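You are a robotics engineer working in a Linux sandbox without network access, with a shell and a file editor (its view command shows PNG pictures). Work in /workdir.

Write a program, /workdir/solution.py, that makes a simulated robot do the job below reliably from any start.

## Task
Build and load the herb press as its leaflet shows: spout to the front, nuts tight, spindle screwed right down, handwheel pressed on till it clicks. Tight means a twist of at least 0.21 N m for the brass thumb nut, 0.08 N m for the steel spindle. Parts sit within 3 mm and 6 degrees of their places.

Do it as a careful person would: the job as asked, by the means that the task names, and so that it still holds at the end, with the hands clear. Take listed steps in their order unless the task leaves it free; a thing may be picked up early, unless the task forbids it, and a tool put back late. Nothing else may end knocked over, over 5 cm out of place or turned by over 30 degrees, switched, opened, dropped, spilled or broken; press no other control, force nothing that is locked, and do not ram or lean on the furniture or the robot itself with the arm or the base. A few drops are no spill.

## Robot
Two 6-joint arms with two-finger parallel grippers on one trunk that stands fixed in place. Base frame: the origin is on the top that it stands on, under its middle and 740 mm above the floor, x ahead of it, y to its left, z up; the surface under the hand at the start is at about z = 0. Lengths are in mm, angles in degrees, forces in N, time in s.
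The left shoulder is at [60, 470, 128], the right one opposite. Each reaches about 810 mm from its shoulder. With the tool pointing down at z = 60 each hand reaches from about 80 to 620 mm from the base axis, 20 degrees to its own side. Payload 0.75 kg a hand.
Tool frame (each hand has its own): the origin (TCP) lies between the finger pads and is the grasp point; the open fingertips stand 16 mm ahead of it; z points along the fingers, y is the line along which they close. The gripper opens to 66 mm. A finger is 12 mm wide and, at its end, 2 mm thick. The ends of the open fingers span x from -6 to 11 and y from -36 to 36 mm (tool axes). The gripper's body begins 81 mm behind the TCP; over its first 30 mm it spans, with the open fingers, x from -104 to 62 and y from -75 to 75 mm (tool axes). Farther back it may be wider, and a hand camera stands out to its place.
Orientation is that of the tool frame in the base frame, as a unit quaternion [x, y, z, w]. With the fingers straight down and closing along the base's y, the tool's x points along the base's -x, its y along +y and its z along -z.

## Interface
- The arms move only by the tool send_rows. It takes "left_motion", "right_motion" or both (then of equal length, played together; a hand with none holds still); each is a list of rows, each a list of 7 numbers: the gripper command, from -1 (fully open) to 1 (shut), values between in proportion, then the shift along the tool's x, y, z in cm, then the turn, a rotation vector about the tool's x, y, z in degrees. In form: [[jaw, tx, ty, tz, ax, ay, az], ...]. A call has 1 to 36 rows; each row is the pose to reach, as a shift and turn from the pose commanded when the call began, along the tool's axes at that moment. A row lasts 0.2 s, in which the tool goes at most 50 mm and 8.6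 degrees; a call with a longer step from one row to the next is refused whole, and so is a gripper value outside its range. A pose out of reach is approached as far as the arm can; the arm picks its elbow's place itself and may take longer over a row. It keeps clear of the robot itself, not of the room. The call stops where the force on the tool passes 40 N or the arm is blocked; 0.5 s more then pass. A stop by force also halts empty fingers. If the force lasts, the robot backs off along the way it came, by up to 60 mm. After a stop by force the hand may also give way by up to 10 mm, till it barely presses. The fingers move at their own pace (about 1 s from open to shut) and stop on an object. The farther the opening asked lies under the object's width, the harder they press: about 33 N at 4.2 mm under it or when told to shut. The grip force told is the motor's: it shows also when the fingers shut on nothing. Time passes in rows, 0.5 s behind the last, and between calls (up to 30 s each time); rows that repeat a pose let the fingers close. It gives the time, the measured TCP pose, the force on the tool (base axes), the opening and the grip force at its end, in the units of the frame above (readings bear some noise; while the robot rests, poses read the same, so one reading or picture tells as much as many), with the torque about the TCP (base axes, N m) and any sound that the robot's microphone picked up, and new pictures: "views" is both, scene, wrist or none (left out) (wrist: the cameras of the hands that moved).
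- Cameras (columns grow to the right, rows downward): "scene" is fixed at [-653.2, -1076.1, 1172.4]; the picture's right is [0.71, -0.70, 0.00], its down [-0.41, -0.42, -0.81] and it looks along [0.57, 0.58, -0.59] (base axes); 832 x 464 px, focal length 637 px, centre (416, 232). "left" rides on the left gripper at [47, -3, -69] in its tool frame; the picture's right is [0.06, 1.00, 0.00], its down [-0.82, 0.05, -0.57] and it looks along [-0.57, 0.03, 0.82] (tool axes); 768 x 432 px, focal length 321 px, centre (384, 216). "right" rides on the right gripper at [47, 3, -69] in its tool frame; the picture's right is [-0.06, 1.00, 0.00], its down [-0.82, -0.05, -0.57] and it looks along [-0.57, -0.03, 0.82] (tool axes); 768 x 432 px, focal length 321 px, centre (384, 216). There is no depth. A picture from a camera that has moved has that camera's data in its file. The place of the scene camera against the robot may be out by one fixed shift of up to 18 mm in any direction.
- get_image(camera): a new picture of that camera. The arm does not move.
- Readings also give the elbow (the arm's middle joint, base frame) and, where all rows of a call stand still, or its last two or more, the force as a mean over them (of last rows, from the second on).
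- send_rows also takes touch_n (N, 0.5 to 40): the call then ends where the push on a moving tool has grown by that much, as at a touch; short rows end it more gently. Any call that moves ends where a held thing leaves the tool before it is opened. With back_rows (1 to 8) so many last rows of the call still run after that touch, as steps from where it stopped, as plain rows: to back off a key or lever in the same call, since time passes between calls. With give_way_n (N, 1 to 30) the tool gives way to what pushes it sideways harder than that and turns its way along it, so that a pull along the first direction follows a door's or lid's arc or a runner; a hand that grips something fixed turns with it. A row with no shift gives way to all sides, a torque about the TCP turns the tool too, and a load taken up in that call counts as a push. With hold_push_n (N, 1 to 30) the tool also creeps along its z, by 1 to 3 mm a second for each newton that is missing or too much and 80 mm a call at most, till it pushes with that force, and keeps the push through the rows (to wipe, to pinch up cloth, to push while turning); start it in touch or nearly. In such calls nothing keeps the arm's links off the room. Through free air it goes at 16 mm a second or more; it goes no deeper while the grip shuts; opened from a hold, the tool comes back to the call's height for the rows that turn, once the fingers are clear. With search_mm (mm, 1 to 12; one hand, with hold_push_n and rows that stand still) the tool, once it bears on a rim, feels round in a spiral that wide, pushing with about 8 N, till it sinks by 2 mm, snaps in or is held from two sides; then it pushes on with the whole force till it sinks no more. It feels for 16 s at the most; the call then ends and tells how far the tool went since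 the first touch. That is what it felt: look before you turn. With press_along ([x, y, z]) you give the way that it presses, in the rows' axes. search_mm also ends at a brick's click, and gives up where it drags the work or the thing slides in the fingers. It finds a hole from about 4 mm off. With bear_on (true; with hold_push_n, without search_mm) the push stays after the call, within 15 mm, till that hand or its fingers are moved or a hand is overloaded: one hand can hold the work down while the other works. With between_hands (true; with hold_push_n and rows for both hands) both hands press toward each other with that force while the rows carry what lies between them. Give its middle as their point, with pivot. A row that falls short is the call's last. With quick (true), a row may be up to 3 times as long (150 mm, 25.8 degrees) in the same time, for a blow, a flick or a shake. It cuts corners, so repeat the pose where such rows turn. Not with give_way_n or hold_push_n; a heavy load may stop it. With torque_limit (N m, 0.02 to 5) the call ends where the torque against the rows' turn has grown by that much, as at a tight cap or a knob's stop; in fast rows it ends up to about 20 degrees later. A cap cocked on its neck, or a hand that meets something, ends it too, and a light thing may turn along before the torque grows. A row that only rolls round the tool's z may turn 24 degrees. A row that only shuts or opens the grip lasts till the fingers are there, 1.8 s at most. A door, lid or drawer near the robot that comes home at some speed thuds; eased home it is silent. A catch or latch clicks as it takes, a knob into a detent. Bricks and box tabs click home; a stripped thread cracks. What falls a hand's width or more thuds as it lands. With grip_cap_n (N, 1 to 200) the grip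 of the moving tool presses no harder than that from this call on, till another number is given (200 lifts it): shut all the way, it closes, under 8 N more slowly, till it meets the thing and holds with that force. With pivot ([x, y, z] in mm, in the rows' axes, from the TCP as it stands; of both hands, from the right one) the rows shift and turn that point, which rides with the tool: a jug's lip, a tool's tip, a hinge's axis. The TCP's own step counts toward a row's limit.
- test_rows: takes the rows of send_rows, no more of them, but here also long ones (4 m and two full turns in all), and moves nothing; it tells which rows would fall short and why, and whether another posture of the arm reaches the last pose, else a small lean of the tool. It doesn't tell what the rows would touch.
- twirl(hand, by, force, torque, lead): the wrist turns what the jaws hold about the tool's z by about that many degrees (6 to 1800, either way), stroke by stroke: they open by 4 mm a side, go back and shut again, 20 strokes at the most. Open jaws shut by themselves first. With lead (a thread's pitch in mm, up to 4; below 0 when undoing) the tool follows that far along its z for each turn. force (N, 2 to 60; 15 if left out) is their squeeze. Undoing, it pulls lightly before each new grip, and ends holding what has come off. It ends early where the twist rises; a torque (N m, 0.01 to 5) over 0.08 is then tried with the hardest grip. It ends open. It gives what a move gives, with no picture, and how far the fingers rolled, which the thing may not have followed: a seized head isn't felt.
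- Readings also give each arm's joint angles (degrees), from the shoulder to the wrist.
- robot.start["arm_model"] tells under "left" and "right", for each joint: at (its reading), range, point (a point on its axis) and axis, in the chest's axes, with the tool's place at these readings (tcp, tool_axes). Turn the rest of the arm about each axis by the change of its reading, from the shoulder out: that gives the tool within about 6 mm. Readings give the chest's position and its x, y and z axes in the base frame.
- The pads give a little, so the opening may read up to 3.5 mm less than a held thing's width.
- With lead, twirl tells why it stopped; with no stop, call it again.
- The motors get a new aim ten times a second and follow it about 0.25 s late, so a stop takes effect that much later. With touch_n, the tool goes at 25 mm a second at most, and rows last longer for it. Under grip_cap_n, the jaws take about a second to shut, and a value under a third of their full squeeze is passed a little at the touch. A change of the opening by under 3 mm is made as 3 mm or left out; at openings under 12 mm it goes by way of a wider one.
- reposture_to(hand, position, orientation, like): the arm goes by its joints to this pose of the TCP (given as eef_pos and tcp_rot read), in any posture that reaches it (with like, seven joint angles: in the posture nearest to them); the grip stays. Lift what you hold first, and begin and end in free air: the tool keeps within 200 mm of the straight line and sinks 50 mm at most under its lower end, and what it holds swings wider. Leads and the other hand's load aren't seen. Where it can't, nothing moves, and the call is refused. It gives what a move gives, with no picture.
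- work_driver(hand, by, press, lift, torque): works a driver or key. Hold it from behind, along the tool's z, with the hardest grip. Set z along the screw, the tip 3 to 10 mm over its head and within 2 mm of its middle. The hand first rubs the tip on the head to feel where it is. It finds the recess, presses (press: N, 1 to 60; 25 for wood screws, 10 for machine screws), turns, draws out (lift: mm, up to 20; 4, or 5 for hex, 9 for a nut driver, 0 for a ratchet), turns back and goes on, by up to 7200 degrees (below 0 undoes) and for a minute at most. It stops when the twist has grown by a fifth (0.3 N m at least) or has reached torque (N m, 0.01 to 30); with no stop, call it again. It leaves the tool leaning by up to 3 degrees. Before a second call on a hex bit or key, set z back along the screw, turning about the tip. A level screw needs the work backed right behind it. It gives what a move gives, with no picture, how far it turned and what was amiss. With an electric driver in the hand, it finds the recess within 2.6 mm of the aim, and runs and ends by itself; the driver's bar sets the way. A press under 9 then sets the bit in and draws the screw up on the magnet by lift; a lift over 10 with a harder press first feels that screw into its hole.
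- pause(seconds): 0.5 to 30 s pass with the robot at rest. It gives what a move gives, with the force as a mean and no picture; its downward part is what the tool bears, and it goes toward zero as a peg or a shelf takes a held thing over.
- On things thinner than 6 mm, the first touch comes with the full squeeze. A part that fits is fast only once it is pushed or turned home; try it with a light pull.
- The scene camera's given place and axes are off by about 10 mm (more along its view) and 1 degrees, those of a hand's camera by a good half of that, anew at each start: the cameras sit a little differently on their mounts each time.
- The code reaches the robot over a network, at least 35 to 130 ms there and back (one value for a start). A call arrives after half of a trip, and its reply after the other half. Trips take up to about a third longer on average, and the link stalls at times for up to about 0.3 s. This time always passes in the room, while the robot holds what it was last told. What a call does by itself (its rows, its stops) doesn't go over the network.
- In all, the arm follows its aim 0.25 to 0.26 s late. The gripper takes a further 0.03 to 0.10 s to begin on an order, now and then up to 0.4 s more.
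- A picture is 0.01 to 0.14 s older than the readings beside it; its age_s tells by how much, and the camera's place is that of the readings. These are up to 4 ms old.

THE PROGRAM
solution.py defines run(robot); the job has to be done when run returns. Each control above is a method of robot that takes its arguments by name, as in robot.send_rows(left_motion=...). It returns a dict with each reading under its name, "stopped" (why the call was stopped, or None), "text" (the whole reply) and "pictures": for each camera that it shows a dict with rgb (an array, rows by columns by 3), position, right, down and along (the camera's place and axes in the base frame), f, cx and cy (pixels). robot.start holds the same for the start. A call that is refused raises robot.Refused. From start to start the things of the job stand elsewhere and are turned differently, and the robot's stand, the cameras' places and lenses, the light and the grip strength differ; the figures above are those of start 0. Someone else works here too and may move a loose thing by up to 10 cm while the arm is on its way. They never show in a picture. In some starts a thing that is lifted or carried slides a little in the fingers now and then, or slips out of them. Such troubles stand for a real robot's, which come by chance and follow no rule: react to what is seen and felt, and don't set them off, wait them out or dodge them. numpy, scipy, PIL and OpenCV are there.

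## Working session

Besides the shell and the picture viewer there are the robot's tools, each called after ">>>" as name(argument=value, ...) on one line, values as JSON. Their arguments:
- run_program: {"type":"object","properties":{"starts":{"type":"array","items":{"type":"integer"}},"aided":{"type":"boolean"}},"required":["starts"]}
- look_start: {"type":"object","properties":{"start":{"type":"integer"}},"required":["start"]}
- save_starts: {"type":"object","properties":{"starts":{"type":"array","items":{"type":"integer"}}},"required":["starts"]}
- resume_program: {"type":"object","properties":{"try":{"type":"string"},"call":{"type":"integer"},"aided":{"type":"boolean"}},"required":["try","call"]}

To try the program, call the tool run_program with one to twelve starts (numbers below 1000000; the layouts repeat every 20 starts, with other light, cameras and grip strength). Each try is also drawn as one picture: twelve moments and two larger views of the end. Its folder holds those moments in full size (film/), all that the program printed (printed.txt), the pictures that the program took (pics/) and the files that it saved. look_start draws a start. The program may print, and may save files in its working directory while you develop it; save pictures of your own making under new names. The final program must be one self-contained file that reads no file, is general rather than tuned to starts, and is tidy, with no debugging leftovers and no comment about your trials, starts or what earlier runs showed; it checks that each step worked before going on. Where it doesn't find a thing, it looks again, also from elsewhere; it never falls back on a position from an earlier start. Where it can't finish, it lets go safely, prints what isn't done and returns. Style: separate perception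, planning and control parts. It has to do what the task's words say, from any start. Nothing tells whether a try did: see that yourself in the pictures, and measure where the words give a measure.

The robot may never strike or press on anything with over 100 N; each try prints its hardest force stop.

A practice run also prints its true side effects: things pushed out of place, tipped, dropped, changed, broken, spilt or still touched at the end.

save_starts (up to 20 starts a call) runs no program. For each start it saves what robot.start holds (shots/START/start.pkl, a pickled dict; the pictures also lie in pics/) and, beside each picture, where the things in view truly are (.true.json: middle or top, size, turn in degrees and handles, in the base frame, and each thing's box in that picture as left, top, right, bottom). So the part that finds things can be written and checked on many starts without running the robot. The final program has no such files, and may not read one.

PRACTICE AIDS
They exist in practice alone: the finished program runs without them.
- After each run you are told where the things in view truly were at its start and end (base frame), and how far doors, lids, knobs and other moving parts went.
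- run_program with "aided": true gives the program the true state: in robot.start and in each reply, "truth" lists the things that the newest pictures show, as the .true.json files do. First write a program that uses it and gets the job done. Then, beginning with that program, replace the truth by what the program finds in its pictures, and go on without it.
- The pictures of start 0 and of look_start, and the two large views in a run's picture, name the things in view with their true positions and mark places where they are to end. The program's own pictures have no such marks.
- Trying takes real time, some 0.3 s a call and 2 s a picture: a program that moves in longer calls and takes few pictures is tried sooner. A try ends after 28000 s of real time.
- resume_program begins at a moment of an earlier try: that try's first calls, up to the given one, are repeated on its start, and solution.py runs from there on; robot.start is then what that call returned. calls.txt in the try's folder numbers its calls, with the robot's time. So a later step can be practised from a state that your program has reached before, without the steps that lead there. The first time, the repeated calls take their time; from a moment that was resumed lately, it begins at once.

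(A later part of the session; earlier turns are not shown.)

View /workdir/pics/a.png

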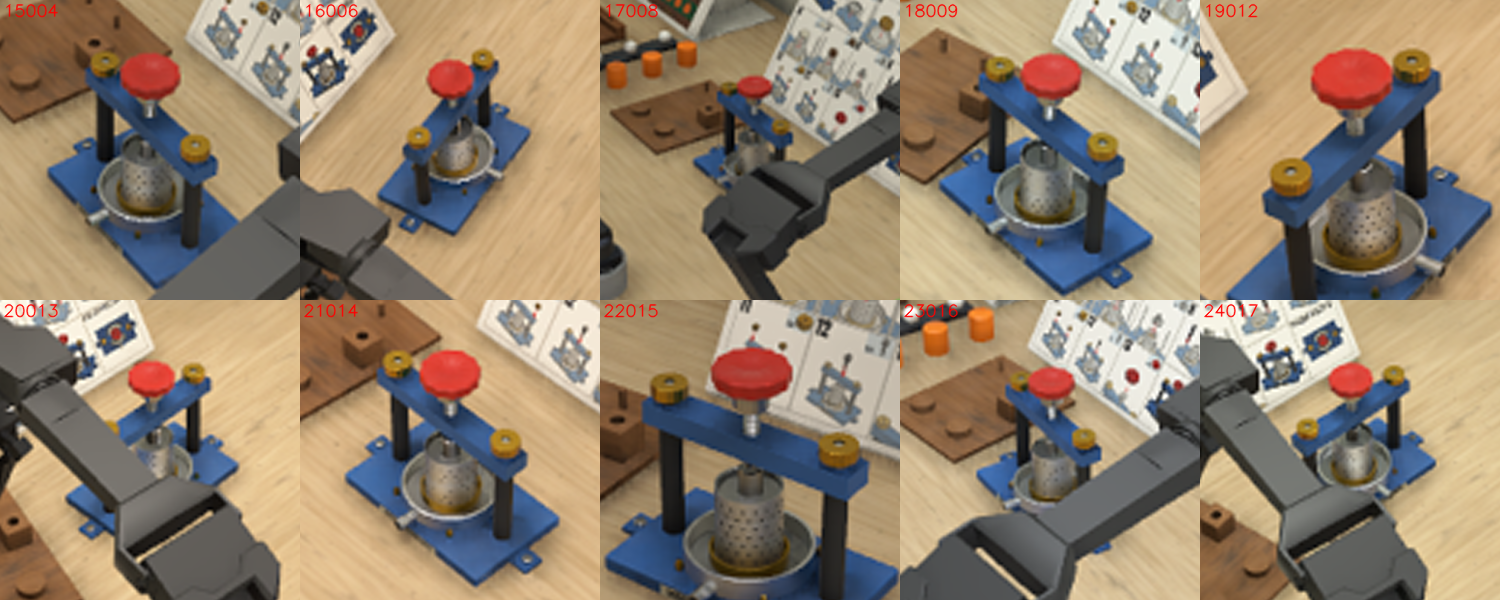

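>>> run_program(starts=[31000,32001,33003,34004,35006,36008,37010,38012,39013,40015,41016,42019])

```text
start 31000: the simulator could not run this start; take another

start 32001: the simulator could not run this start; take another

start 33003: the simulator could not run this start; take another

start 34004: the program did not end by itself; ended at 48 s after 41 calls; force stops 0; side effects: none; picture: runs/057_start34004/film.png
truly, at the start (base frame, mm): drip pan middle [245.0, -270.0, 10.0], turned -75.0 degrees; brass sieve middle [350.0, 254.0, 27.0], turned -91.0 degrees; perforated cylinder middle [475.0, -244.0, 30.0], turned 81.0 degrees; herb bag middle [473.0, -23.0, 10.0], turned -35.0 degrees; white divider middle [349.0, 174.0, 25.0], turned -91.0 degrees; herb bag middle [437.0, -384.0, 10.0], turned 149.0 degrees; steel ram middle [460.0, -170.0, 15.0], turned 88.0 degrees; black pillar middle [487.0, 252.0, 59.0], turned -91.0 degrees; black pillar middle [486.0, 195.0, 59.0], turned -91.0 degrees; blue crossbeam middle [156.0, -43.0, 9.0], turned -166.0 degrees; brass thumb nut middle [422.0, 260.0, 18.0], turned -91.0 degrees; brass thumb nut middle [421.0, 210.0, 18.0], turned -91.0 degrees; steel spindle middle [425.0, 103.0, 11.0], turned -86.0 degrees; red handwheel middle [230.0, 174.0, 9.0], turned -65.0 degrees; wooden parts board middle [411.0, 208.0, 20.0], turned -91.0 degrees; orange cap middle [245.0, 350.0, 20.0], turned -90.0 degrees
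truly, at the end (base frame, mm): drip pan middle [245.0, -270.0, 10.0], turned -75.0 degrees; brass sieve middle [350.0, 254.0, 27.0], turned -91.0 degrees; perforated cylinder middle [475.0, -244.0, 30.0], turned 81.0 degrees; herb bag middle [473.0, -23.0, 10.0], turned -35.0 degrees; white divider middle [349.0, 174.0, 25.0], turned -91.0 degrees; herb bag middle [437.0, -384.0, 10.0], turned 149.0 degrees; steel ram middle [460.0, -170.0, 15.0], turned 88.0 degrees; black pillar middle [487.0, 252.0, 59.0], turned -91.0 degrees; black pillar middle [486.0, 195.0, 59.0], turned -91.0 degrees; blue crossbeam middle [156.0, -43.0, 9.0], turned -166.0 degrees; brass thumb nut middle [422.0, 260.0, 18.0], turned -91.0 degrees; brass thumb nut middle [421.0, 210.0, 18.0], turned -91.0 degrees; steel spindle middle [425.0, 103.0, 11.0], turned -86.0 degrees; red handwheel middle [230.0, 174.0, 9.0], turned -65.0 degrees; green sprayer middle [280.0, -505.0, 46.0], turned -59.0 degrees; green sprayer middle [230.0, -505.0, 46.0], turned 34.0 degrees

start 35006: the program ran to its end; ended at 1321 s after 762 calls; force stops 0; side effects: none; picture: runs/057_start35006/film.png
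truly, at the start (base frame, mm): drip pan middle [251.0, -208.0, 10.0], turned -121.0 degrees; brass sieve middle [334.0, 355.0, 27.0], turned -93.0 degrees; perforated cylinder middle [330.0, -324.0, 30.0], turned -93.0 degrees; herb bag middle [378.0, -180.0, 10.0], turned -112.0 degrees; white divider middle [330.0, 275.0, 25.0], turned -93.0 degrees; herb bag middle [541.0, -202.0, 10.0], turned -27.0 degrees; steel ram middle [241.0, -75.0, 15.0], turned 10.0 degrees; black pillar middle [471.0, 347.0, 59.0], turned -93.0 degrees; black pillar middle [468.0, 290.0, 59.0], turned -93.0 degrees; blue crossbeam middle [99.0, 134.0, 9.0], turned -118.0 degrees; brass thumb nut middle [407.0, 357.0, 18.0], turned -93.0 degrees; brass thumb nut middle [404.0, 308.0, 18.0], turned -93.0 degrees; steel spindle middle [409.0, 253.0, 47.0], turned -93.0 degrees; red handwheel middle [216.0, 166.0, 9.0], turned 114.0 degrees; green sprayer middle [280.0, -405.0, 46.0], turned -59.0 degrees; green sprayer middle [280.0, -455.0, 46.0], turned -28.0 degrees
truly, at the end (base frame, mm): drip pan middle [340.0, 51.0, 24.0], turned -91.0 degrees; brass sieve middle [350.0, 50.0, 23.0], turned 162.0 degrees; perforated cylinder middle [350.0, 51.0, 53.0], turned 58.0 degrees; steel ram middle [349.0, 52.0, 83.0], turned 86.0 degrees; black pillar middle [350.0, -21.0, 63.0], turned -138.0 degrees; black pillar middle [350.0, 123.0, 63.0], turned -108.0 degrees; blue crossbeam middle [349.0, 51.0, 121.0], turned -90.0 degrees; brass thumb nut middle [350.0, 122.0, 137.0], turned -157.0 degrees; brass thumb nut middle [350.0, -22.0, 137.0], turned -95.0 degrees; steel spindle middle [349.0, 51.0, 137.0], turned -134.0 degrees; red handwheel middle [349.0, 51.0, 173.0], turned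 109.0 degrees; green sprayer middle [280.0, -455.0, 46.0], turned -28.0 degrees; green sprayer middle [230.0, -455.0, 46.0], turned 65.0 degrees; green sprayer middle [280.0, -405.0, 46.0], turned -59.0 degrees; green sprayer middle [280.0, -505.0, 46.0], turned 3.0 degrees; green sprayer middle [230.0, -405.0, 46.0], turned 34.0 degrees
Trying again: the herb bag is not where it was.
The thumb nut is tightened to 0.36 N m.
The thumb nut is tightened to 0.33 N m.
The spindle is tightened to 0.37 N m.
The handwheel has clicked home.
The press is built and loaded.

start 36008: the simulator could not run this start; take another

start 37010: the simulator could not run this start; take another

start 38012: the program ran to its end; ended at 1190 s after 686 calls; force stops 0; side effects: none; picture: runs/057_start38012/film.png
truly, at the start (base frame, mm): drip pan middle [479.0, -254.0, 10.0], turned -165.0 degrees; brass sieve middle [305.0, 322.0, 27.0], turned -71.0 degrees; perforated cylinder middle [233.0, 85.0, 30.0], turned 157.0 degrees; herb bag middle [457.0, -27.0, 10.0], turned 24.0 degrees; white divider middle [330.0, 247.0, 25.0], turned -71.0 degrees; herb bag middle [253.0, -201.0, 10.0], turned -83.0 degrees; steel ram middle [347.0, -155.0, 15.0], turned 5.0 degrees; black pillar middle [435.0, 366.0, 59.0], turned -71.0 degrees; black pillar middle [453.0, 312.0, 59.0], turned -71.0 degrees; blue crossbeam middle [153.0, -71.0, 9.0], turned 154.0 degrees; brass thumb nut middle [371.0, 352.0, 18.0], turned -71.0 degrees; brass thumb nut middle [387.0, 305.0, 18.0], turned -71.0 degrees; steel spindle middle [412.0, 256.0, 47.0], turned -71.0 degrees; red handwheel middle [99.0, 191.0, 9.0], turned 0.0 degrees; wooden parts board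 middle [378.0, 300.0, 20.0], turned -71.0 degrees; green sprayer middle [280.0, -405.0, 46.0], turned -59.0 degrees
truly, at the end (base frame, mm): drip pan middle [340.0, 50.0, 24.0], turned -91.0 degrees; brass sieve middle [350.0, 50.0, 23.0], turned -87.0 degrees; perforated cylinder middle [350.0, 50.0, 53.0], turned 172.0 degrees; steel ram middle [350.0, 50.0, 83.0], turned 8.0 degrees; black pillar middle [350.0, 123.0, 63.0], turned -101.0 degrees; black pillar middle [350.0, -22.0, 63.0], turned -116.0 degrees; blue crossbeam middle [349.0, 49.0, 121.0], turned 90.0 degrees; brass thumb nut middle [350.0, 122.0, 137.0], turned -138.0 degrees; brass thumb nut middle [350.0, -22.0, 137.0], turned -106.0 degrees; steel spindle middle [349.0, 49.0, 137.0], turned -101.0 degrees; red handwheel middle [349.0, 49.0, 173.0], turned -149.0 degrees; green sprayer middle [280.0, -455.0, 46.0], turned -28.0 degrees; green sprayer middle [230.0, -455.0, 46.0], turned 65.0 degrees; green sprayer middle [280.0, -405.0, 46.0], turned -59.0 degrees; green sprayer middle [280.0, -505.0, 46.0], turned 3.0 degrees; green sprayer middle [230.0, -405.0, 46.0], turned 34.0 degrees
The thumb nut is tightened to 0.33 N m.
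The thumb nut is tightened to 0.37 N m.
The spindle is tightened to 0.31 N m.
The handwheel has clicked home.
The press is built and loaded.

start 39013: the program ran to its end; ended at 1425 s after 826 calls; force stops 0; side effects: none; picture: runs/057_start39013/film.png
truly, at the start (base frame, mm): drip pan middle [449.0, -179.0, 10.0], turned -88.0 degrees; brass sieve middle [347.0, 448.0, 27.0], turned -106.0 degrees; perforated cylinder middle [477.0, 230.0, 30.0], turned 124.0 degrees; herb bag middle [246.0, -76.0, 10.0], turned -77.0 degrees; white divider middle [326.0, 371.0, 25.0], turned -106.0 degrees; herb bag middle [477.0, -55.0, 10.0], turned 124.0 degrees; steel ram middle [593.0, -144.0, 15.0], turned 105.0 degrees; black pillar middle [479.0, 411.0, 59.0], turned -106.0 degrees; black pillar middle [464.0, 356.0, 59.0], turned -106.0 degrees; blue crossbeam middle [298.0, -6.0, 9.0], turned 0.0 degrees; brass thumb nut middle [418.0, 435.0, 18.0], turned -106.0 degrees; brass thumb nut middle [424.0, 382.0, 18.0], turned 161.0 degrees; steel spindle middle [384.0, 274.0, 11.0], turned 43.0 degrees; red handwheel middle [154.0, 293.0, 9.0], turned -33.0 degrees; green sprayer middle [280.0, -305.0, 46.0], turned -59.0 degrees; green sprayer middle [230.0, -305.0, 46.0], turned 34.0 degrees
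truly, at the end (base frame, mm): drip pan middle [339.0, 151.0, 24.0], turned -90.0 degrees; brass sieve middle [350.0, 150.0, 23.0], turned -151.0 degrees; perforated cylinder middle [350.0, 150.0, 53.0], turned 109.0 degrees; herb bag middle [349.0, 151.0, 59.0], turned -159.0 degrees; steel ram middle [351.0, 149.0, 83.0], turned 164.0 degrees; black pillar middle [350.0, 78.0, 63.0], turned -168.0 degrees; blue crossbeam middle [349.0, 149.0, 121.0], turned -90.0 degrees; brass thumb nut middle [350.0, 78.0, 137.0], turned -169.0 degrees; brass thumb nut middle [350.0, 222.0, 137.0], turned 103.0 degrees; steel spindle middle [349.0, 149.0, 137.0], turned 5.0 degrees; red handwheel middle [349.0, 149.0, 173.0], turned -18.0 degrees; green sprayer middle [280.0, -405.0, 46.0], turned 3.0 degrees; green sprayer middle [230.0, -405.0, 46.0], turned 96.0 degrees; green sprayer middle [280.0, -355.0, 46.0], turned -28.0 degrees; green sprayer middle [230.0, -355.0, 46.0], turned 65.0 degrees; green sprayer middle [280.0, -305.0, 46.0], turned -59.0 degrees
Trying again: the drip pan is not where it was.
The thumb nut is tightened to 0.34 N m.
The thumb nut is tightened to 0.32 N m.
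The spindle is tightened to 0.27 N m.
The handwheel has clicked home.
The press is built and loaded.

start 40015: the program ran to its end; ended at 1438 s after 822 calls; force stops 0; side effects: none; picture: runs/057_start40015/film.png
truly, at the start (base frame, mm): drip pan middle [266.0, -291.0, 10.0], turned -8.0 degrees; brass sieve middle [336.0, 228.0, 27.0], turned -89.0 degrees; perforated cylinder middle [245.0, -83.0, 30.0], turned -166.0 degrees; herb bag middle [460.0, -222.0, 10.0], turned 53.0 degrees; white divider middle [337.0, 148.0, 25.0], turned -89.0 degrees; herb bag middle [461.0, -132.0, 10.0], turned -180.0 degrees; steel ram middle [450.0, -314.0, 15.0], turned -2.0 degrees; black pillar middle [473.0, 231.0, 59.0], turned -89.0 degrees; black pillar middle [474.0, 174.0, 59.0], turned -89.0 degrees; blue crossbeam middle [125.0, -114.0, 9.0], turned 131.0 degrees; brass thumb nut middle [407.0, 237.0, 18.0], turned -89.0 degrees; brass thumb nut middle [408.0, 187.0, 18.0], turned -89.0 degrees; steel spindle middle [418.0, 133.0, 47.0], turned -89.0 degrees; red handwheel middle [134.0, 123.0, 9.0], turned 156.0 degrees; white roller ball middle [395.0, 430.0, 19.0], turned 90.0 degrees; white roller ball middle [470.0, 430.0, 19.0], turned 90.0 degrees
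truly, at the end (base frame, mm): drip pan middle [339.0, -51.0, 24.0], turned -91.0 degrees; brass sieve middle [350.0, -50.0, 23.0], turned -89.0 degrees; perforated cylinder middle [349.0, -50.0, 53.0], turned 134.0 degrees; steel ram middle [350.0, -51.0, 83.0], turned 118.0 degrees; black pillar middle [350.0, 23.0, 63.0], turned -120.0 degrees; black pillar middle [350.0, -121.0, 63.0], turned -90.0 degrees; blue crossbeam middle [349.0, -51.0, 121.0], turned 90.0 degrees; brass thumb nut middle [350.0, 22.0, 137.0], turned -138.0 degrees; brass thumb nut middle [350.0, -122.0, 137.0], turned -78.0 degrees; steel spindle middle [349.0, -51.0, 137.0], turned -104.0 degrees; red handwheel middle [349.0, -51.0, 173.0], turned -160.0 degrees; green sprayer middle [280.0, -505.0, 46.0], turned -59.0 degrees; green sprayer middle [230.0, -505.0, 46.0], turned 34.0 degrees; green sprayer middle [280.0, -555.0, 46.0], turned -28.0 degrees; green sprayer middle [230.0, -555.0, 46.0], turned 65.0 degrees; green sprayer middle [280.0, -605.0, 46.0], turned 3.0 degrees
Trying again: the drip pan is not where it was.
The thumb nut is tightened to 0.36 N m.
The thumb nut is tightened to 0.38 N m.
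The spindle is tightened to 0.27 N m.
The handwheel has clicked home.
The press is built and loaded.

start 41016: the simulator could not run this start; take another

start 42019: the simulator could not run this start; take another
```

```bash
cd /workdir; ls runs | grep 057; for r in runs/057_*; do echo $r $(ls $r | tr '\n' ' ') $(wc -l < $r/calls.txt 2>/dev/null); done; cat runs/057_start34004/printed.txt; tail -3 runs/057_start34004/calls.txt; free -m; cat /sys/fs/cgroup/memory.max /sys/fs/cgroup/memory.peak /sys/fs/cgroup/memory.events 2>/dev/null; dmesg 2>/dev/null | tail -8; df -h /workdir /tmp; du -sh runs; ps aux --sort=-rss | head -5
```

```text
057_start31000
057_start32001
057_start33003
057_start34004
057_start35006
057_start36008
057_start37010
057_start38012
057_start39013
057_start40015
057_start41016
057_start42019
runs/057_start31000 pics printed.txt solution.py
runs/057_start32001 pics printed.txt solution.py
runs/057_start33003 pics printed.txt solution.py
runs/057_start34004 calls.txt film film.png pics printed.txt solution.py 41
runs/057_start35006 calls.txt film film.png pics printed.txt solution.py 762
runs/057_start36008 pics printed.txt solution.py
runs/057_start37010 pics printed.txt solution.py
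runs/057_start38012 calls.txt film film.png pics printed.txt solution.py 686
runs/057_start39013 calls.txt film film.png pics printed.txt solution.py 826
runs/057_start40015 calls.txt film film.png pics printed.txt solution.py 822
runs/057_start41016 pics printed.txt solution.py
runs/057_start42019 pics printed.txt solution.py
39 43.6 s send_rows
40 43.6 s get_image
41 48.0 s send_rows
               total        used        free      shared  buff/cache   available
Mem:            3984         381        3576          13         265        3603
Swap:              0           0           0
Filesystem      Size  Used Avail Use% Mounted on
/dev/vda        252G  9.3G   72G  12% /
/dev/vda        252G  9.3G   72G  12% /
7.7G	runs
USER       PID %CPU %MEM    VSZ   RSS TTY      STAT START   TIME COMMAND
root         1  0.5  0.3  68736 15284 ?        S<Ll Dec26   5:19 /process_api --firecracker-init --addr 0.0.0.0:2024 --max-ws-buffer-size 32768 --block-local-connections --log-vsock-port 5002 --control-vsock-port 5001 --listen-vsock-port 2024 --tcp-readiness-only --auth-required
agent    24602  0.0  0.1   7112  4232 ?        R    11:32   0:00 ps aux --sort=-rss
agent      444  0.0  0.0   5968  3236 ?        Ss   Dec26   0:01 bash /dev/fd/3bash: runs/057_start31000/calls.txt: No such file or directory
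bash: runs/057_start32001/calls.txt: No such file or directory
bash: runs/057_start33003/calls.txt: No such file or directory
bash: runs/057_start36008/calls.txt: No such file or directory
bash: runs/057_start37010/calls.txt: No such file or directory
bash: runs/057_start41016/calls.txt: No such file or directory
bash: runs/057_start42019/calls.txt: No such file or directory
```

```bash
cd /workdir && ls && ls runs | tail -20 && free -m && wc -l solution.py && cmp solution.py /tmp/solution_v2.py && echo same
```

```text
dev
pics
runs
scenes
shots
solution.py
src
start0
tab.py
056_start17008
056_start18009
056_start19012
056_start20013
056_start21014
056_start22015
056_start23016
056_start24017
057_start31000
057_start32001
057_start33003
057_start34004
057_start35006
057_start36008
057_start37010
057_start38012
057_start39013
057_start40015
057_start41016
057_start42019
               total        used        free      shared  buff/cache   available
Mem:            3984         375        3590          13         256        3608
Swap:              0           0           0
2518 solution.py
same
```

```bash
cd /workdir && cat src/c1_edges.py
```

```text
# ======================================================================================
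# Perception: fitting shapes to the edges in a picture
# ======================================================================================

class View:
    """A picture with the pose of its camera (x right, y down, z along the view)."""

    def __init__(self, picture, pose, blockers=()):
        self.rgb = np.ascontiguousarray(picture["rgb"], np.uint8)
        self.focal = float(picture["f"])
        self.centre = np.array([picture["cx"], picture["cy"]]) - 0.5
        self.pose = pose
        self.blockers = list(blockers)
        self._slopes = {}

    @property
    def eye(self):
        return self.pose[:3, 3]

    def project(self, points):
        local = (np.asarray(points, float) - self.eye) @ self.pose[:3, :3]
        depth = np.maximum(local[..., 2], 1e-3)
        return self.centre + self.focal * local[..., :2] / depth[..., None], depth

    def within(self, pixels, margin=3):
        size = np.array(self.rgb.shape[1::-1])
        return np.all((pixels > margin) & (pixels < size - 1 - margin), axis=-1)

    def sees(self, points, blockers=()):
        """Which points lie in the picture with nothing known in front of them."""
        pixels, depth = self.project(points)
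        seen = self.within(pixels) & (depth > 15)
        for body in (*self.blockers, *blockers):
            seen[seen] = ~body.crossed(self.eye, points[seen] - self.eye, 0.99, 1.0)
        return seen

    def colours(self, pixels):
        return sample(self.rgb, pixels).astype(float)

    def slopes(self, blur):
        """Colour gradients along x and y, as a share of the brightness nearby."""
        if blur not in self._slopes:
            smooth = cv2.GaussianBlur(self.rgb.astype(np.float32), (0, 0), blur)
            level = cv2.GaussianBlur(smooth.mean(axis=2), (0, 0), 7)[..., None] + 40
            gain = max(blur, 1.0) / (8 * level)
            self._slopes[blur] = (cv2.Sobel(smooth, -1, 1, 0) * gain, cv2.Sobel(smooth, -1, 0, 1) * gain)
        return self._slopes[blur]

    def contrast(self, pixels, normals, tints, blur):
        """Edge strength, 0 to 1, across each sample's normal at each of its trial pixels."""
        gx, gy = (sample(slope, pixels) for slope in self.slopes(blur))
        nx, ny = (normals[:, i, None, None].astype(np.float32) for i in (0, 1))
        across, along = gx * nx + gy * ny, gy * nx - gx * ny
        plain = np.sqrt((across ** 2).sum(axis=2)) * 0.7
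        tinted = -(across * tints[:, None, :].astype(np.float32)).sum(axis=2)
        strength = np.where(tints.any(axis=1)[:, None], tinted, plain)
        strength = np.maximum(strength - 0.35 * np.sqrt((along ** 2).sum(axis=2)) - 0.004, 0)
        return strength / (strength + 0.04)


def sample(image, pixels):
    flat = np.clip(pixels, -1, 4000).astype(np.float32).reshape(-1, 2)
    rows = np.pad(flat, ((0, 256 - len(flat) % 256), (0, 0))).reshape(-1, 256, 2)
    values = cv2.remap(image, rows, None, cv2.INTER_LINEAR, borderMode=cv2.BORDER_REPLICATE)
    return values.reshape(-1, 3)[:len(flat)].reshape(np.shape(pixels)[:-1] + (3,))


@dataclass
class Outline:
    """The edge samples of some bodies that a view should show."""
    points: np.ndarray
    pixels: np.ndarray
    normals: np.ndarray
    tints: np.ndarray
    index: np.ndarray
    total: int

    def __len__(self):
        return len(self.points)


def outline(view, bodies, blockers=(), margin=1.0):
    """Finds the visible edge samples; those on a tinted silhouette get outward normals."""
    eye, columns, total = view.eye, [], 0
    for body in bodies:
        points, tangents, straight = body.shape.edges(carry(inverse(body.pose), eye))
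        points, tangents = carry(body.pose, points), tangents @ body.pose[:3, :3].T
        index = total + np.arange(len(points))
        total += len(points)
        pixels, depth = view.project(points)
        rays = points - eye
        lengths = np.linalg.norm(rays, axis=1)
        sideways = np.cross(rays / lengths[:, None], tangents)
        keep = view.within(pixels) & (depth > 15) & (np.linalg.norm(sideways, axis=1) > 0.15)
        for other in bodies:
            keep &= ~other.crossed(eye, rays, 1 - 1.5 / lengths, -0.25 if other is body else 0.1)
        for other in (*view.blockers, *blockers):
            keep &= ~other.crossed(eye, rays, 1 - 1.5 / lengths, margin)
        points, pixels, rays, index, straight = (a[keep] for a in (points, pixels, rays, index, straight))
        sideways = unit(sideways[keep])
        sign = np.zeros(len(points))
        if body.shape.tint.any() or body.shape.soft:
            for side in (-1, 1):
                sign -= side * body.crossed(eye, rays + 0.9 * side * sideways, np.inf)
        step = view.project(points + tangents[keep] * 0.1)[0] - pixels
        normals = unit(np.c_[-step[:, 1], step[:, 0]])
        outward = view.project(points + 0.1 * sideways * np.where(sign < 0, -1, 1)[:, None])[0] - pixels
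        normals *= np.where((normals * outward).sum(axis=1) < 0, -1, 1)[:, None]
        tints, shown = np.outer((sign != 0) & straight, body.shape.tint), (sign != 0) | (not body.shape.soft)
        columns.append([a[shown] for a in (points, pixels, normals, tints, index)])
    return Outline(*(np.concatenate(column) for column in zip(*columns)), total)


def pixel_jacobian(view, points, pivot):
    """How the pixels of points move with a small twist of them about the pivot."""
    local = (points - view.eye) @ view.pose[:3, :3]
    axes = view.pose[:3, :3].T
    by_shift = axes[None, :2] - local[:, :2, None] / local[:, 2, None, None] * axes[None, 2:]
    by_shift = by_shift * (view.focal / local[:, 2, None, None])
    return np.concatenate([by_shift, np.cross((points - pivot)[:, None, :], by_shift)], axis=2)


def edge_candidates(view, edges, reach, blur):
    """Offsets along each normal at which the picture has an edge, and their strengths."""
    step = 0.5 if reach < 6 else 1.0
    offsets = np.arange(-reach - step, reach + 1.5 * step, step)
    trial = edges.pixels[:, None] + offsets[None, :, None] * edges.normals[:, None]
    profile = view.contrast(trial, edges.normals, edges.tints, blur)
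    before, here, after = profile[:, :-2], profile[:, 1:-1], profile[:, 2:]
    peak = (here > before) & (here >= after)
    fraction = 0.5 * (after - before) / np.maximum(2 * here - before - after, 1e-6)
    return offsets[1:-1] + step * np.where(peak, fraction, 0), np.where(peak, here, 0)


@dataclass
class Fit:
    """The motion that lays bodies onto a picture, and how well the picture bears it out.

    score counts all edges alike; balanced gives as much weight to those in the direction that matches worst.
    """
    motion: np.ndarray
    information: np.ndarray
    score: float
    balanced: float
    seen: float
    count: int


NO_FIT = Fit(np.eye(4), np.zeros((6, 6)), 0.0, 0.0, 0.0, 0)


def best_slides(view, edges, pivot, cov, count):
    """Twists that slide the whole outline to where it meets most edges, best first."""
    mean = pixel_jacobian(view, edges.points, pivot).mean(axis=0)
    play = mean @ cov @ mean.T
    reach = np.minimum(2.8 * np.sqrt(np.diag(play)), 90)
    if reach.max() < 2.5:
        return [np.zeros(6)]
    step, blur = (1.0, 0.8) if reach.max() < 12 else (2.0, 1.5) if reach.max() < 50 else (3.0, 2.2)
    xs, ys = (step * np.arange(-np.ceil(r / step), np.ceil(r / step) + 1) for r in reach)
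    slides = np.stack(np.meshgrid(xs, ys), axis=-1)
    flat = slides.reshape(-1, 2)
    some = slice(None, None, len(edges) // 160 + 1)
    trial = edges.pixels[some, None] + flat[None]
    score = view.contrast(trial, edges.normals[some], edges.tints[some], blur).mean(axis=0)
    score = score * np.exp(-0.02 * np.einsum("ni,ij,nj->n", flat, np.linalg.inv(play), flat))
    score = score.reshape(slides.shape[:2])
    peaks = np.argwhere((score == ndimage.maximum_filter(score, 5)) & (score >= 0.7 * score.max()))
    peaks = sorted(map(tuple, peaks), key=lambda p: -score[p])[:count]
    return [cov @ mean.T @ np.linalg.solve(play, slides[p]) for p in peaks]


def refine(view, bodies, pivot, cov, twist, blockers, widths, size_doubt):
    """Draws an outline onto the edges near it, looking less and less far around.

    A seventh unknown lets the outline swell, so that an error of size isn't taken for one of distance.
    """
    prior, swell = np.linalg.inv(linalg.block_diag(cov, size_doubt ** 2)), 0.0
    for width in widths:
        move = motion(twist, pivot)
        edges = outline(view, [body.moved(move) for body in bodies], blockers)
        if len(edges) < 8:
            return NO_FIT
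        offsets, strengths = edge_candidates(view, edges, np.ceil(2.5 * width + 1), 0.8 if width < 3 else 1.5)
        rows = np.einsum("ni,nij->nj", edges.normals, pixel_jacobian(view, edges.points, pivot + twist[:3]))
        rows = np.c_[rows, (rows[:, :3] * (edges.points - edges.points.mean(axis=0))).sum(axis=1)]
        change = np.r_[np.zeros(6), swell]
        for _ in range(4):
            miss = offsets - (rows @ change)[:, None]
            share = strengths ** 2 * np.exp(-0.5 * (miss / width) ** 2)
            weight = share.sum(axis=1) / (share.sum(axis=1) + 0.12)
            aim = (share * offsets).sum(axis=1) / (share.sum(axis=1) + 1e-9)
            weighted = rows.T * (weight / max(width, 1.3) ** 2)
            information = weighted @ rows
            change = np.linalg.solve(information + prior, weighted @ aim - prior @ np.r_[twist, 0])
        twist, swell = np.r_[twist[:3] + change[:3], rot_log(rot_exp(change[3:6]) @ rot_exp(twist[3:]))], change[6]
    support = (strengths * np.exp(-0.5 * (miss / (width + 0.3)) ** 2)).max(axis=1)
    normals, mean = edges.normals, support.mean()
    worst = linalg.eigvalsh(normals.T * support @ normals, normals.T @ normals + 0.1 * np.eye(2))[0]
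    likely = np.exp(-0.004 * np.r_[twist, swell] @ prior @ np.r_[twist, swell])
    return Fit(motion(twist, pivot), information[:6, :6], likely * mean, likely * (mean + worst) / 2,
               len(edges) / edges.total, len(edges))


def fit_bodies(view, bodies, pivot, cov, blockers=(), width=2.5, tries=3, size_doubt=1e-5):
    """Fits bodies that move as one; cov tells how far they may shift and turn about the pivot."""
    edges = outline(view, bodies, blockers)
    if len(edges) < 8:
        return NO_FIT
    finest = 0.8 + bodies[0].shape.ripple * view.focal / view.project(edges.points)[1].mean()
    widths = [max(w, finest) for w in (9, 6, 4, 2.5, 1.6, 1.1, 0.8) if w <= width]
    fits = [refine(view, bodies, pivot, cov, start, blockers, widths, size_doubt)
            for start in best_slides(view, edges, pivot, cov, tries)]
    return max(fits, key=lambda fit: fit.score * min(fit.count / len(edges), 1) ** 0.5, default=NO_FIT)
```

```bash
cd /workdir && cat dev/mock.py | head -80; cat dev/logs.py; cat dev/x_log.py; ls runs/057_start34004 runs/057_start34004/pics | head -80; cat runs/057_start34004/calls.txt | tail -8
```

```text
# logic-only test: python3 dev/mock.py [-l] layouts...
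import sys,os,glob,pickle,time,traceback
G={'__name__':'sol'};sys.modules['sol']=type(sys)('sol');G=sys.modules['sol'].__dict__
for f in sorted(glob.glob('/workdir/src/*.py')): exec(compile(open(f).read(),f,'exec'),G)
globals().update({k:v for k,v in G.items() if not k.startswith('__')})
class Mock:
    class Refused(Exception): pass
    def __init__(s):
        s.L={h:Linkage((60,470*g,128)) for h,g in(('left',1),('right',-1))};s.tau=0;s.k=0;s.n=0;s.pics=0;s.t=0
        s.cmd={h:frame((300,110*g,275),FINGERS_DOWN) for h,g in(('left',1),('right',-1))};s.gap=dict(left=66.,right=66.);s.width=0
        s.start={**s.read(),'chest position':[0,0,128],'arm_model':{h:dict(point=[0,[60,470*g,0]]) for h,g in(('left',1),('right',-1))}}
    def read(s,text=''):
        s.n+=1;r=dict(stopped=None,text=text,clock=round(s.t))
        for h,L in s.L.items():
            q=L.solve(s.cmd[h]);assert abs(q[0])<77.5*DEG and abs(q[5])<175*DEG,(h,q/DEG)
            q=q+np.array([0,.35,.3,0,0,0])*DEG;P=L.forward(q)
            r.update({h+'_joint angles':np.insert(q*([-1,1,1,-1,1,-1] if h=='left' else 1)/DEG,2,0).tolist(),h+'_eef_pos':P[:3,3],h+'_tcp_rot':Rotation.from_matrix(P[:3,:3]).as_quat(),h+'_finger_gap':s.gap[h],h+"_force":[0,0,0],h+"_grip_force":0,h+"_moment":[0,0,s.tau]})
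        return r
    def send_rows(s,left_motion=None,right_motion=None,**k):
        h,m=('left',left_motion) if left_motion else('right',right_motion);r=m[-1];s.t+=.5+.2*len(m)
        for x in m[::2] if 'S' in ST else []:
            T=s.cmd[h]@frame(np.array(x[1:4])*10,rot_exp(np.array(x[4:])*DEG));p=s.L[h].chain(s.L[h].solve(T))[1]
            c=np.vstack([ST['S'].table.cloud]+[b.cloud for b in ST['S'].bodies(ST['W'].hold and ST['W'].hold.thing)]);d=cKDTree(np.linspace(p[2],p[3],30)).query(c[c[:,2]>70])[0].min()
            ST['fore']=min(ST.get('fore',(999,)),(round(d),out[-1] if out else ''))
        s.cmd[h]=s.cmd[h]@frame(np.array(r[1:4])*10,rot_exp(np.array(r[4:])*DEG));s.gap[h]=max((1-r[0])*33,s.width-1);r=s.read('snap' if s.gap[h]>0 or 1 else '')
        if 'torque_limit' in k:
            s.k+=1
            if s.k%4==0: s.tau=.5;r['stopped']='torque';s.cmd[h]=s.cmd[h]@frame(rotation=rot_z(-1));r.update({a:b for a,b in s.read().items() if a!='stopped'})
        return r
    def reposture_to(s,hand,position,orientation,like=None): s.cmd[hand]=frame(position,Rotation.from_quat(orientation).as_matrix());return s.read()
    def get_image(s,camera): s.pics+=1;return {**s.read(),'pictures':{camera:dict(rgb=np.zeros((432,768,3),'u1'),f=321,cx=384,cy=216)}}
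    def twirl(s,hand,**k): s.gap[hand]=s.width+8;return s.read(MOCK_TWIRL)
    def pause(s,seconds): return s.read()
MOCK_TWIRL='tight torque';ST={}
def load(n):
    B,T,M=pickle.load(open(f'/workdir/scenes/{n}.pkl','rb'));S=Scene(B);K={k.name:k for k in KIT};S.things=[Thing(K[a],p) for a,p in T];S.table=TableMap.__new__(TableMap);S.table.__dict__.update(M);return S
G['first_scene']=lambda sweeps:load(N);Scene.sight=lambda s,shot:False;Scene.locate=lambda s,shot,th,*a,**k:th.pose.copy()
Hold._fits=lambda s,shot:[Fit(np.eye(4),None,.6,.6,1,100)]*2
Arm._lead=lambda s,q,rising:-np.array([0,.35,.3,0,0,0])*DEG+np.where(rising,s.lead_trim[True],s.lead_trim[False])
_pick=Worker.pick
def pick(s,th,m,*a,**k):
    R.width=m.grasp.width;out.append(f'{th.kind.name.split()[-1][:4]}:{m.arm.side[0]}{m.grasp.lean/DEG:.0f}'+('' if m.final else f'@{m.goal[0,3]:.0f},{m.goal[1,3]:.0f}'));return _pick(s,th,m,*a,**k)
Worker.pick=pick
Scene.shows_inside=lambda s,shot,th:True
G['find_stray']=lambda shots,lost,*a:(.6,lost.pose)
_fit=G['fit_part']
def fit(w,st):
    ST.update(S=w.scene,W=w)
    if '-s' in sys.argv: w.search(w.scene.loose(st.kind)[0])
    return _fit(w,st)
G['fit_part']=fit
if '-t' in sys.argv:
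    G['_say']=lambda *a,**k:None
    exec(open('/workdir/dev/x_tip.py').read().replace("7:'drop'","7:1").replace("12:'drop',",""),G)
if '-f' in sys.argv:
    G['_say']=lambda *a,**k:None;exec(open('/workdir/dev/x_flip.py').read(),G);G['run']=G['_run']
if '-l' in sys.argv: os.chdir('/tmp');exec(compile(open('/workdir/dev/x_log.py').read(),'x_log','exec'),G)
for N in [a for a in sys.argv[1:] if a[0]!='-']:
    G.get('_did',set()).clear();ST.clear();R=Mock();out=[];t0=time.time()
    try: G['run'](R)
    except Exception: print(traceback.format_exc()[-900:])
    print(N,' '.join(out),ST.get('fore'),'calls',R.n,'cpu',round(time.time()-t0),flush=True)
from core import *
KN={k.name:k for k in KIT}
def loadlog(run):
    P,B=pickle.load(open(f'runs/{run}/log.pkl','rb'));return P,B
class LV(Shot):
    def __init__(s,p):
        View.__init__(s,dict(rgb=cv2.imdecode(p['jpg'],1)[:,:,::-1],f=p['f'],cx=384,cy=216),p['tool']@p['mount'],[Body(finger_shape(round(p['gap'])),p['tool'])])
        s.tool=p['tool'];s.camera=type('C',(),dict(wood=p['wood']));s.p=p
    def doubt(s,pt): return spread(.5,.1)
def tpose(t,B):
    n=t['name'].split()[-1];c=np.array(t['centre'],float);y=t['yaw']*DEG;k=[k for k in KIT if k.name.split()[-1]==n][0]
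    c[2]-=k.height/2;R=rot_z(y+(np.pi/2 if n in('pan','crossbeam') else 0))
    if n=='pan': c+=R[:,0]*10.5
    return frame(c+B[:3,3]-[350,round(B[1,3]/50)*50,0],R)
def zoom(v,c,size,bodies=(),out=380,text='',blockers=()):
    p,d=v.project(c);s=size*v.focal/d;z=out/s
    im=cv2.warpAffine(v.rgb[:,:,::-1],np.array([[1/z,0,p[0]-s/2],[0,1/z,p[1]-s/2]]),(out,out),flags=cv2.INTER_CUBIC|cv2.WARP_INVERSE_MAP)
    if len(bodies):
        e=outline(v,bodies,blockers)
        for q,t in zip(e.pixels,e.tints):cv2.circle(im,tuple(((q-p+s/2)*z*8).astype(int)),7,(0,255,0) if t.any() else (255,0,255),-1,cv2.LINE_AA,3)
    im=im[::-1,::-1].copy();cv2.putText(im,text,(4,14),0,.5,(0,0,255),1,cv2.LINE_AA);return im
if __name__=='__main__':
    # run  pic:kind[:t|n|b] ...   t=truth overlay, n=none, b=believed
    ims=[];P,B=loadlog(sys.argv[1])
    for a in sys.argv[2:]:
        if '_start' in a: P,B=loadlog(a);continue
        i,n,m,*sz=(a+':b').split(':')[:4] if a.count(':')<2 else a.split(':');p=P[int(i)];v=LV(p);k=[k for k in KIT if n in k.name][0]
        if m=='t' or (m=='n' and p['truth']): C=[tpose(t,B) for t in p['truth'] if t['name'].split()[-1]==k.name.split()[-1]]
        else: C=[T for nm,T in p['things'] if nm==k.name]
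        T=min(C,key=lambda T:np.linalg.norm(T[:3,3]-v.tool[:3,3]))
        ims.append(zoom(v,carry(T,(0,0,k.face*.8)),float(sz[0]) if sz and sz[0]!='b' else k.radius*2.9,[] if m=='n' else [Body(k.shape,T)],text=a))
    grid(ims,4)
import pickle,time,traceback
_run=run
def yaw_of(pose): return np.arctan2(pose[1, 0], pose[0, 0])
_L=open('trace.txt','w',buffering=1);_N=[0];_S={}
def _say(*a,**k): print(*a,file=_L,**k)
def _f(a,n=1): return '['+' '.join(f'{x:.{n}f}' for x in np.ravel(a))+']'
def _ps(P): return _f(P[:3,3]-_S.get('b',0))+_f(np.r_[P[0,2],P[1,2],yaw_of(P)]/DEG)
class _Robot:
    def __init__(s,r): s._r=r;s.start=r.start;s.Refused=r.Refused
    def __getattr__(s,n):
        f=getattr(s._r,n)
        def g(**k):
            _N[0]+=1;r=f(**k);_S['clock']=r.get('clock') or _S.get('clock')
            if 'truth' in r and n=='get_image':_S['truth']=r['truth']
            t=r['text']
            if n in('twirl',) or r.get('stopped') or 'short by' in t or any(w in t.lower() for w in('click','snap','thud','crack','sound','heard')):
                _say(f'   #{_N[0]} {n}',{a:b for a,b in k.items() if 'motion' not in a},'STOP' if r.get('stopped') else '',' | '.join(l for l in t.split('\n') if not l.startswith(('left_','right_','chest','clock')) and 'joints allow' not in l)[:700])
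            return r
        return g
def _wrap(cls,name,after,before=None):
    f=getattr(cls,name)
    def g(*a,**k):
        if before: before(*a,**k)
        r=f(*a,**k)
        if after: after(r,*a,**k)
        return r
    setattr(cls,name,g)
def _wrapf(name,after,before=None):
    f=globals()[name]
    def g(*a,**k):
        if before: before(*a,**k)
        r=f(*a,**k)
        if after: after(r,*a,**k)
        return r
    globals()[name]=g
_P=[];_fits=[]
def _tr(th):
    T=[t for t in _S.get('truth',[]) if t['name'].split()[-1]==th.kind.name.split()[-1]]
    if not T: return ''
    c=th.middle-(th.pose[:3,0]*10.5 if th.kind is PAN else 0);t=min(T,key=lambda t:np.linalg.norm(c-t['centre']))
    b=_S['b'];B=np.array([350,round(b[1]/50)*50,0])
    return f" err{_f(c-b-(t['centre']-B))} true{_f(t['centre']-B,0)} tilt {t['tilt']}"+('' if th.kind.round else f" yaw {t['yaw']}")
def _looked(r,arm):
    r.id=len(_P);_P.append(dict(n=_N[0],side=arm.side,q=r.q,gap=r.gap,f=r.focal,jpg=cv2.imencode('.jpg',r.rgb[:,:,::-1],[1,97,cv2.IMWRITE_JPEG_SAMPLING_FACTOR,cv2.IMWRITE_JPEG_SAMPLING_FACTOR_444])[1],shot=r,truth=_S.get('truth')))
    if len(_P)>44:
        _keep(_P[-4])
def _keep(p):
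    s=p.pop('shot',None)
    if s is not None: p.update(tool=s.tool,mount=s.camera.mount,wood=s.camera.wood)
def _scene(r,*a):
    _S['b']=r.base[:3,3].copy();_S['scene']=r;_say('base',_f(r.base[:3,3]),_f(yaw_of(r.base)/DEG))
    pickle.dump((r.base,[(t.kind.name,t.pose) for t in r.things],r.table.__dict__),open('scene.pkl','wb'))
    for t in r.things:_say('  ',t.kind.name,_ps(t.pose),'None' if t.lost else '')
def _note(shot):
    if 'scene' in _S and hasattr(shot,'id'):_P[shot.id]['things']=[(t.kind.name,t.pose.copy()) for t in _S['scene'].things]
def _sc():
    s=' '.join(f'{f.score:.2f}/{f.count}' for f in _fits[-3:]);_fits.clear();return s
_wrap(Arm,'look',_looked);_wrapf('first_scene',_scene);_wrapf('fit_bodies',lambda r,*a,**k:_fits.append(r))
_wrap(Scene,'sight',lambda r,s,shot:(_note(shot),_say(f'  #{_N[0]} pic{shot.id}',_sc(),_f(twist_between(_S['t0'],shot.tool)[:3]) if r else '',end='')),lambda s,shot:(_S.update(t0=shot.tool),_fits.clear()))
_wrap(Scene,'locate',lambda r,s,shot,th,*a,**k:_say('     locate',th.kind.name,_sc(),None if r is None else _ps(r)+_tr(Thing(th.kind,r))))
_wrap(Hold,'measure',lambda r,h,shot:(_note(shot),_say('     hold',r,_sc(),_f(twist_between(inverse(h.grasp.pose),h.grip)*[1,1,1,57,57,57]),_ps(h.thing.pose),_tr(h.thing))))
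_wrap(Hold,'seems_to_have_slid',lambda r,h,shot:(_note(shot),_say('     slid?',r,_sc(),_tr(Thing(h.thing.kind,shot.tool@h.grip)))))
_wrap(Worker,'pick',lambda r,w,th,m:_say(f'  #{_N[0]} gripped gap {m.arm.gap}',m.arm.reply[m.arm.side+'_grip_force'],_f(twist_between(inverse(w.hold.grasp.pose),w.hold.grip)*[1,1,1,57,57,57])),lambda w,th,m:_say(f'#{_N[0]} t={_S.get("clock")} PICK',th.kind.name,m.arm.side,round(m.grasp.lean/DEG),m.final,_ps(th.pose)))
def _al(r,arm,pose,point,*a,**k):
    now=arm.calibration.pose(arm._nodded(arm.q,point,carry(pose,point)[2]));_S['al']=carry(pose,point)
    _say(f'  #{_N[0]} align',r,'off',_f(np.r_[carry(now,point)-carry(pose,point),twist_between(pose,now)[3:]/DEG]),f'h{arm.height(point)-carry(pose,point)[2]:.1f}',_f(arm.q/DEG,0) if k.get('tries',8)==3 or a[1:2]==(2.0,) else '')
_wrap(Arm,'align',_al)
_wrap(Arm,'dip',lambda r,arm,point,z,*a,**k:_say(f'  #{_N[0]} dip to {z:.1f} short {r:.1f} xy',_f((carry(arm.pose,point)-_S['al'])[:2]),'F',arm.reply[arm.side+'_force']))
_A=[]
_wrap(Arm,'send',lambda r,arm,aims,**k:_A.append((_N[0],arm.side,_S['pre'],np.array(aims),arm.q.copy(),r)),lambda arm,aims,**k:_S.update(pre=(arm.aim.copy(),arm.q.copy())))
_wrap(Arm,'push',lambda r,arm,*a,**k:_say(f'     #{_N[0]} push',_ps(arm.pose),'F',arm.reply[arm.side+'_force']))
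_wrap(Arm,'roll',lambda r,arm,a,pace,*b,**k:_say(f' {arm.q[5]/DEG:.0f}:{arm.twist:.2f}',end='') if pace<5 else pace<20 and _say(f'  #{_N[0]} stroke',r,f'{arm.q[5]/DEG:.0f} {arm.twist:.2f} gap {arm.gap}',_f(arm.pose[:3,3]-_S['b']),'F',arm.reply[arm.side+'_force']))
_wrapf('find_stray',lambda r,sh,th,*a:_say('  find',len(sh),round(r[0],2),_ps(r[1]),round(tilt_of(r[1])/DEG),_tr(Thing(th.kind,r[1]))))
_wrapf('fit_part',None,lambda w,st:_say(f'==== #{_N[0]} t={_S.get("clock")}',st.kind.name))
def _inside(r,s,shot,th):
    p=Tube(16,th.kind.face,th.kind.face+.1).surface(3)+th.pose[:3,3];p=p[shot.sees(p,s.blockers(shot,th.middle,th))];t=shot.tones(p) if len(p) else np.zeros((1,3))
    _say('     inside',r,len(p),_f(np.median(t,0),2),_f([likeness(t,(*k[:2],(-9,9))).mean() for k in(YELLOW,DIM_BROWN,WHITE)],2),_tr(th))
_wrap(Scene,'shows_inside',_inside)
_wrap(Worker,'screw',lambda r,w,th,*a:_say(),lambda w,th,*a:_say(f'#{_N[0]} SCREW'))
_wrap(Worker,'_tighten',lambda r,*a:_say(' tight',r>a[2]))
_wrap(Worker,'check_place',lambda r,w,th,p:_say('     CHECKED',_f(th.top-Thing(th.kind,p).top),_tr(th)))
_ti=Trouble.__init__
def _tinit(s,*a): _ti(s,*a);_say(f'  #{_N[0]} TROUBLE',*a)
Trouble.__init__=_tinit
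def run(robot):
    t0=time.time()
    try: _run(_Robot(robot))
    except Exception: _say(traceback.format_exc());print(traceback.format_exc().split(chr(10))[-2])
    for p in _P:_keep(p)
    pickle.dump(_A,open('aims.pkl','wb'))
    pickle.dump((_P,_S['scene'].base if 'scene' in _S else None),open('log.pkl','wb'));_say('end',_N[0],_S['clock'],round(time.time()-t0),round(time.process_time()))
_wrap(Planner,'release_pose',lambda r,s,h,g:r[2,3]>g[2,3] and _say('     raised',round(r[2,3]-g[2,3],1)))
_wrap(Worker,'let_go',lambda r,w,arm:_say('     let go gap',arm.gap))
_wrap(Arm,'hoist',lambda r,arm,p,z:_S['h0']<z and _say(f'  #{_N[0]} hoist {_S["h0"]-z:.1f} -> {arm.height(p)-z:.1f}'),lambda arm,p,z:_S.update(h0=arm.height(p)))
runs/057_start34004:
calls.txt
film
film.png
pics
printed.txt
solution.py

runs/057_start34004/pics:
000_left.json
000_left.png
000_right.json
000_right.png
000_scene.json
000_scene.png
006_left.json
006_left.png
008_left.json
008_left.png
010_left.json
010_left.png
012_left.json
012_left.png
015_left.json
015_left.png
017_left.json
017_left.png
019_left.json
019_left.png
022_left.json
022_left.png
024_left.json
024_left.png
028_right.json
028_right.png
030_right.json
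030_right.png
033_right.json
033_right.png
035_right.json
035_right.png
037_right.json
037_right.png
040_right.json
040_right.png
042_right.json
042_right.png
044_right.json
044_right.png
047_right.json
047_right.png
34 36.0 s get_image
35 37.4 s send_rows
36 37.4 s get_image
37 39.2 s send_rows
38 39.2 s get_image
39 43.6 s send_rows
40 43.6 s get_image
41 48.0 s send_rows
```

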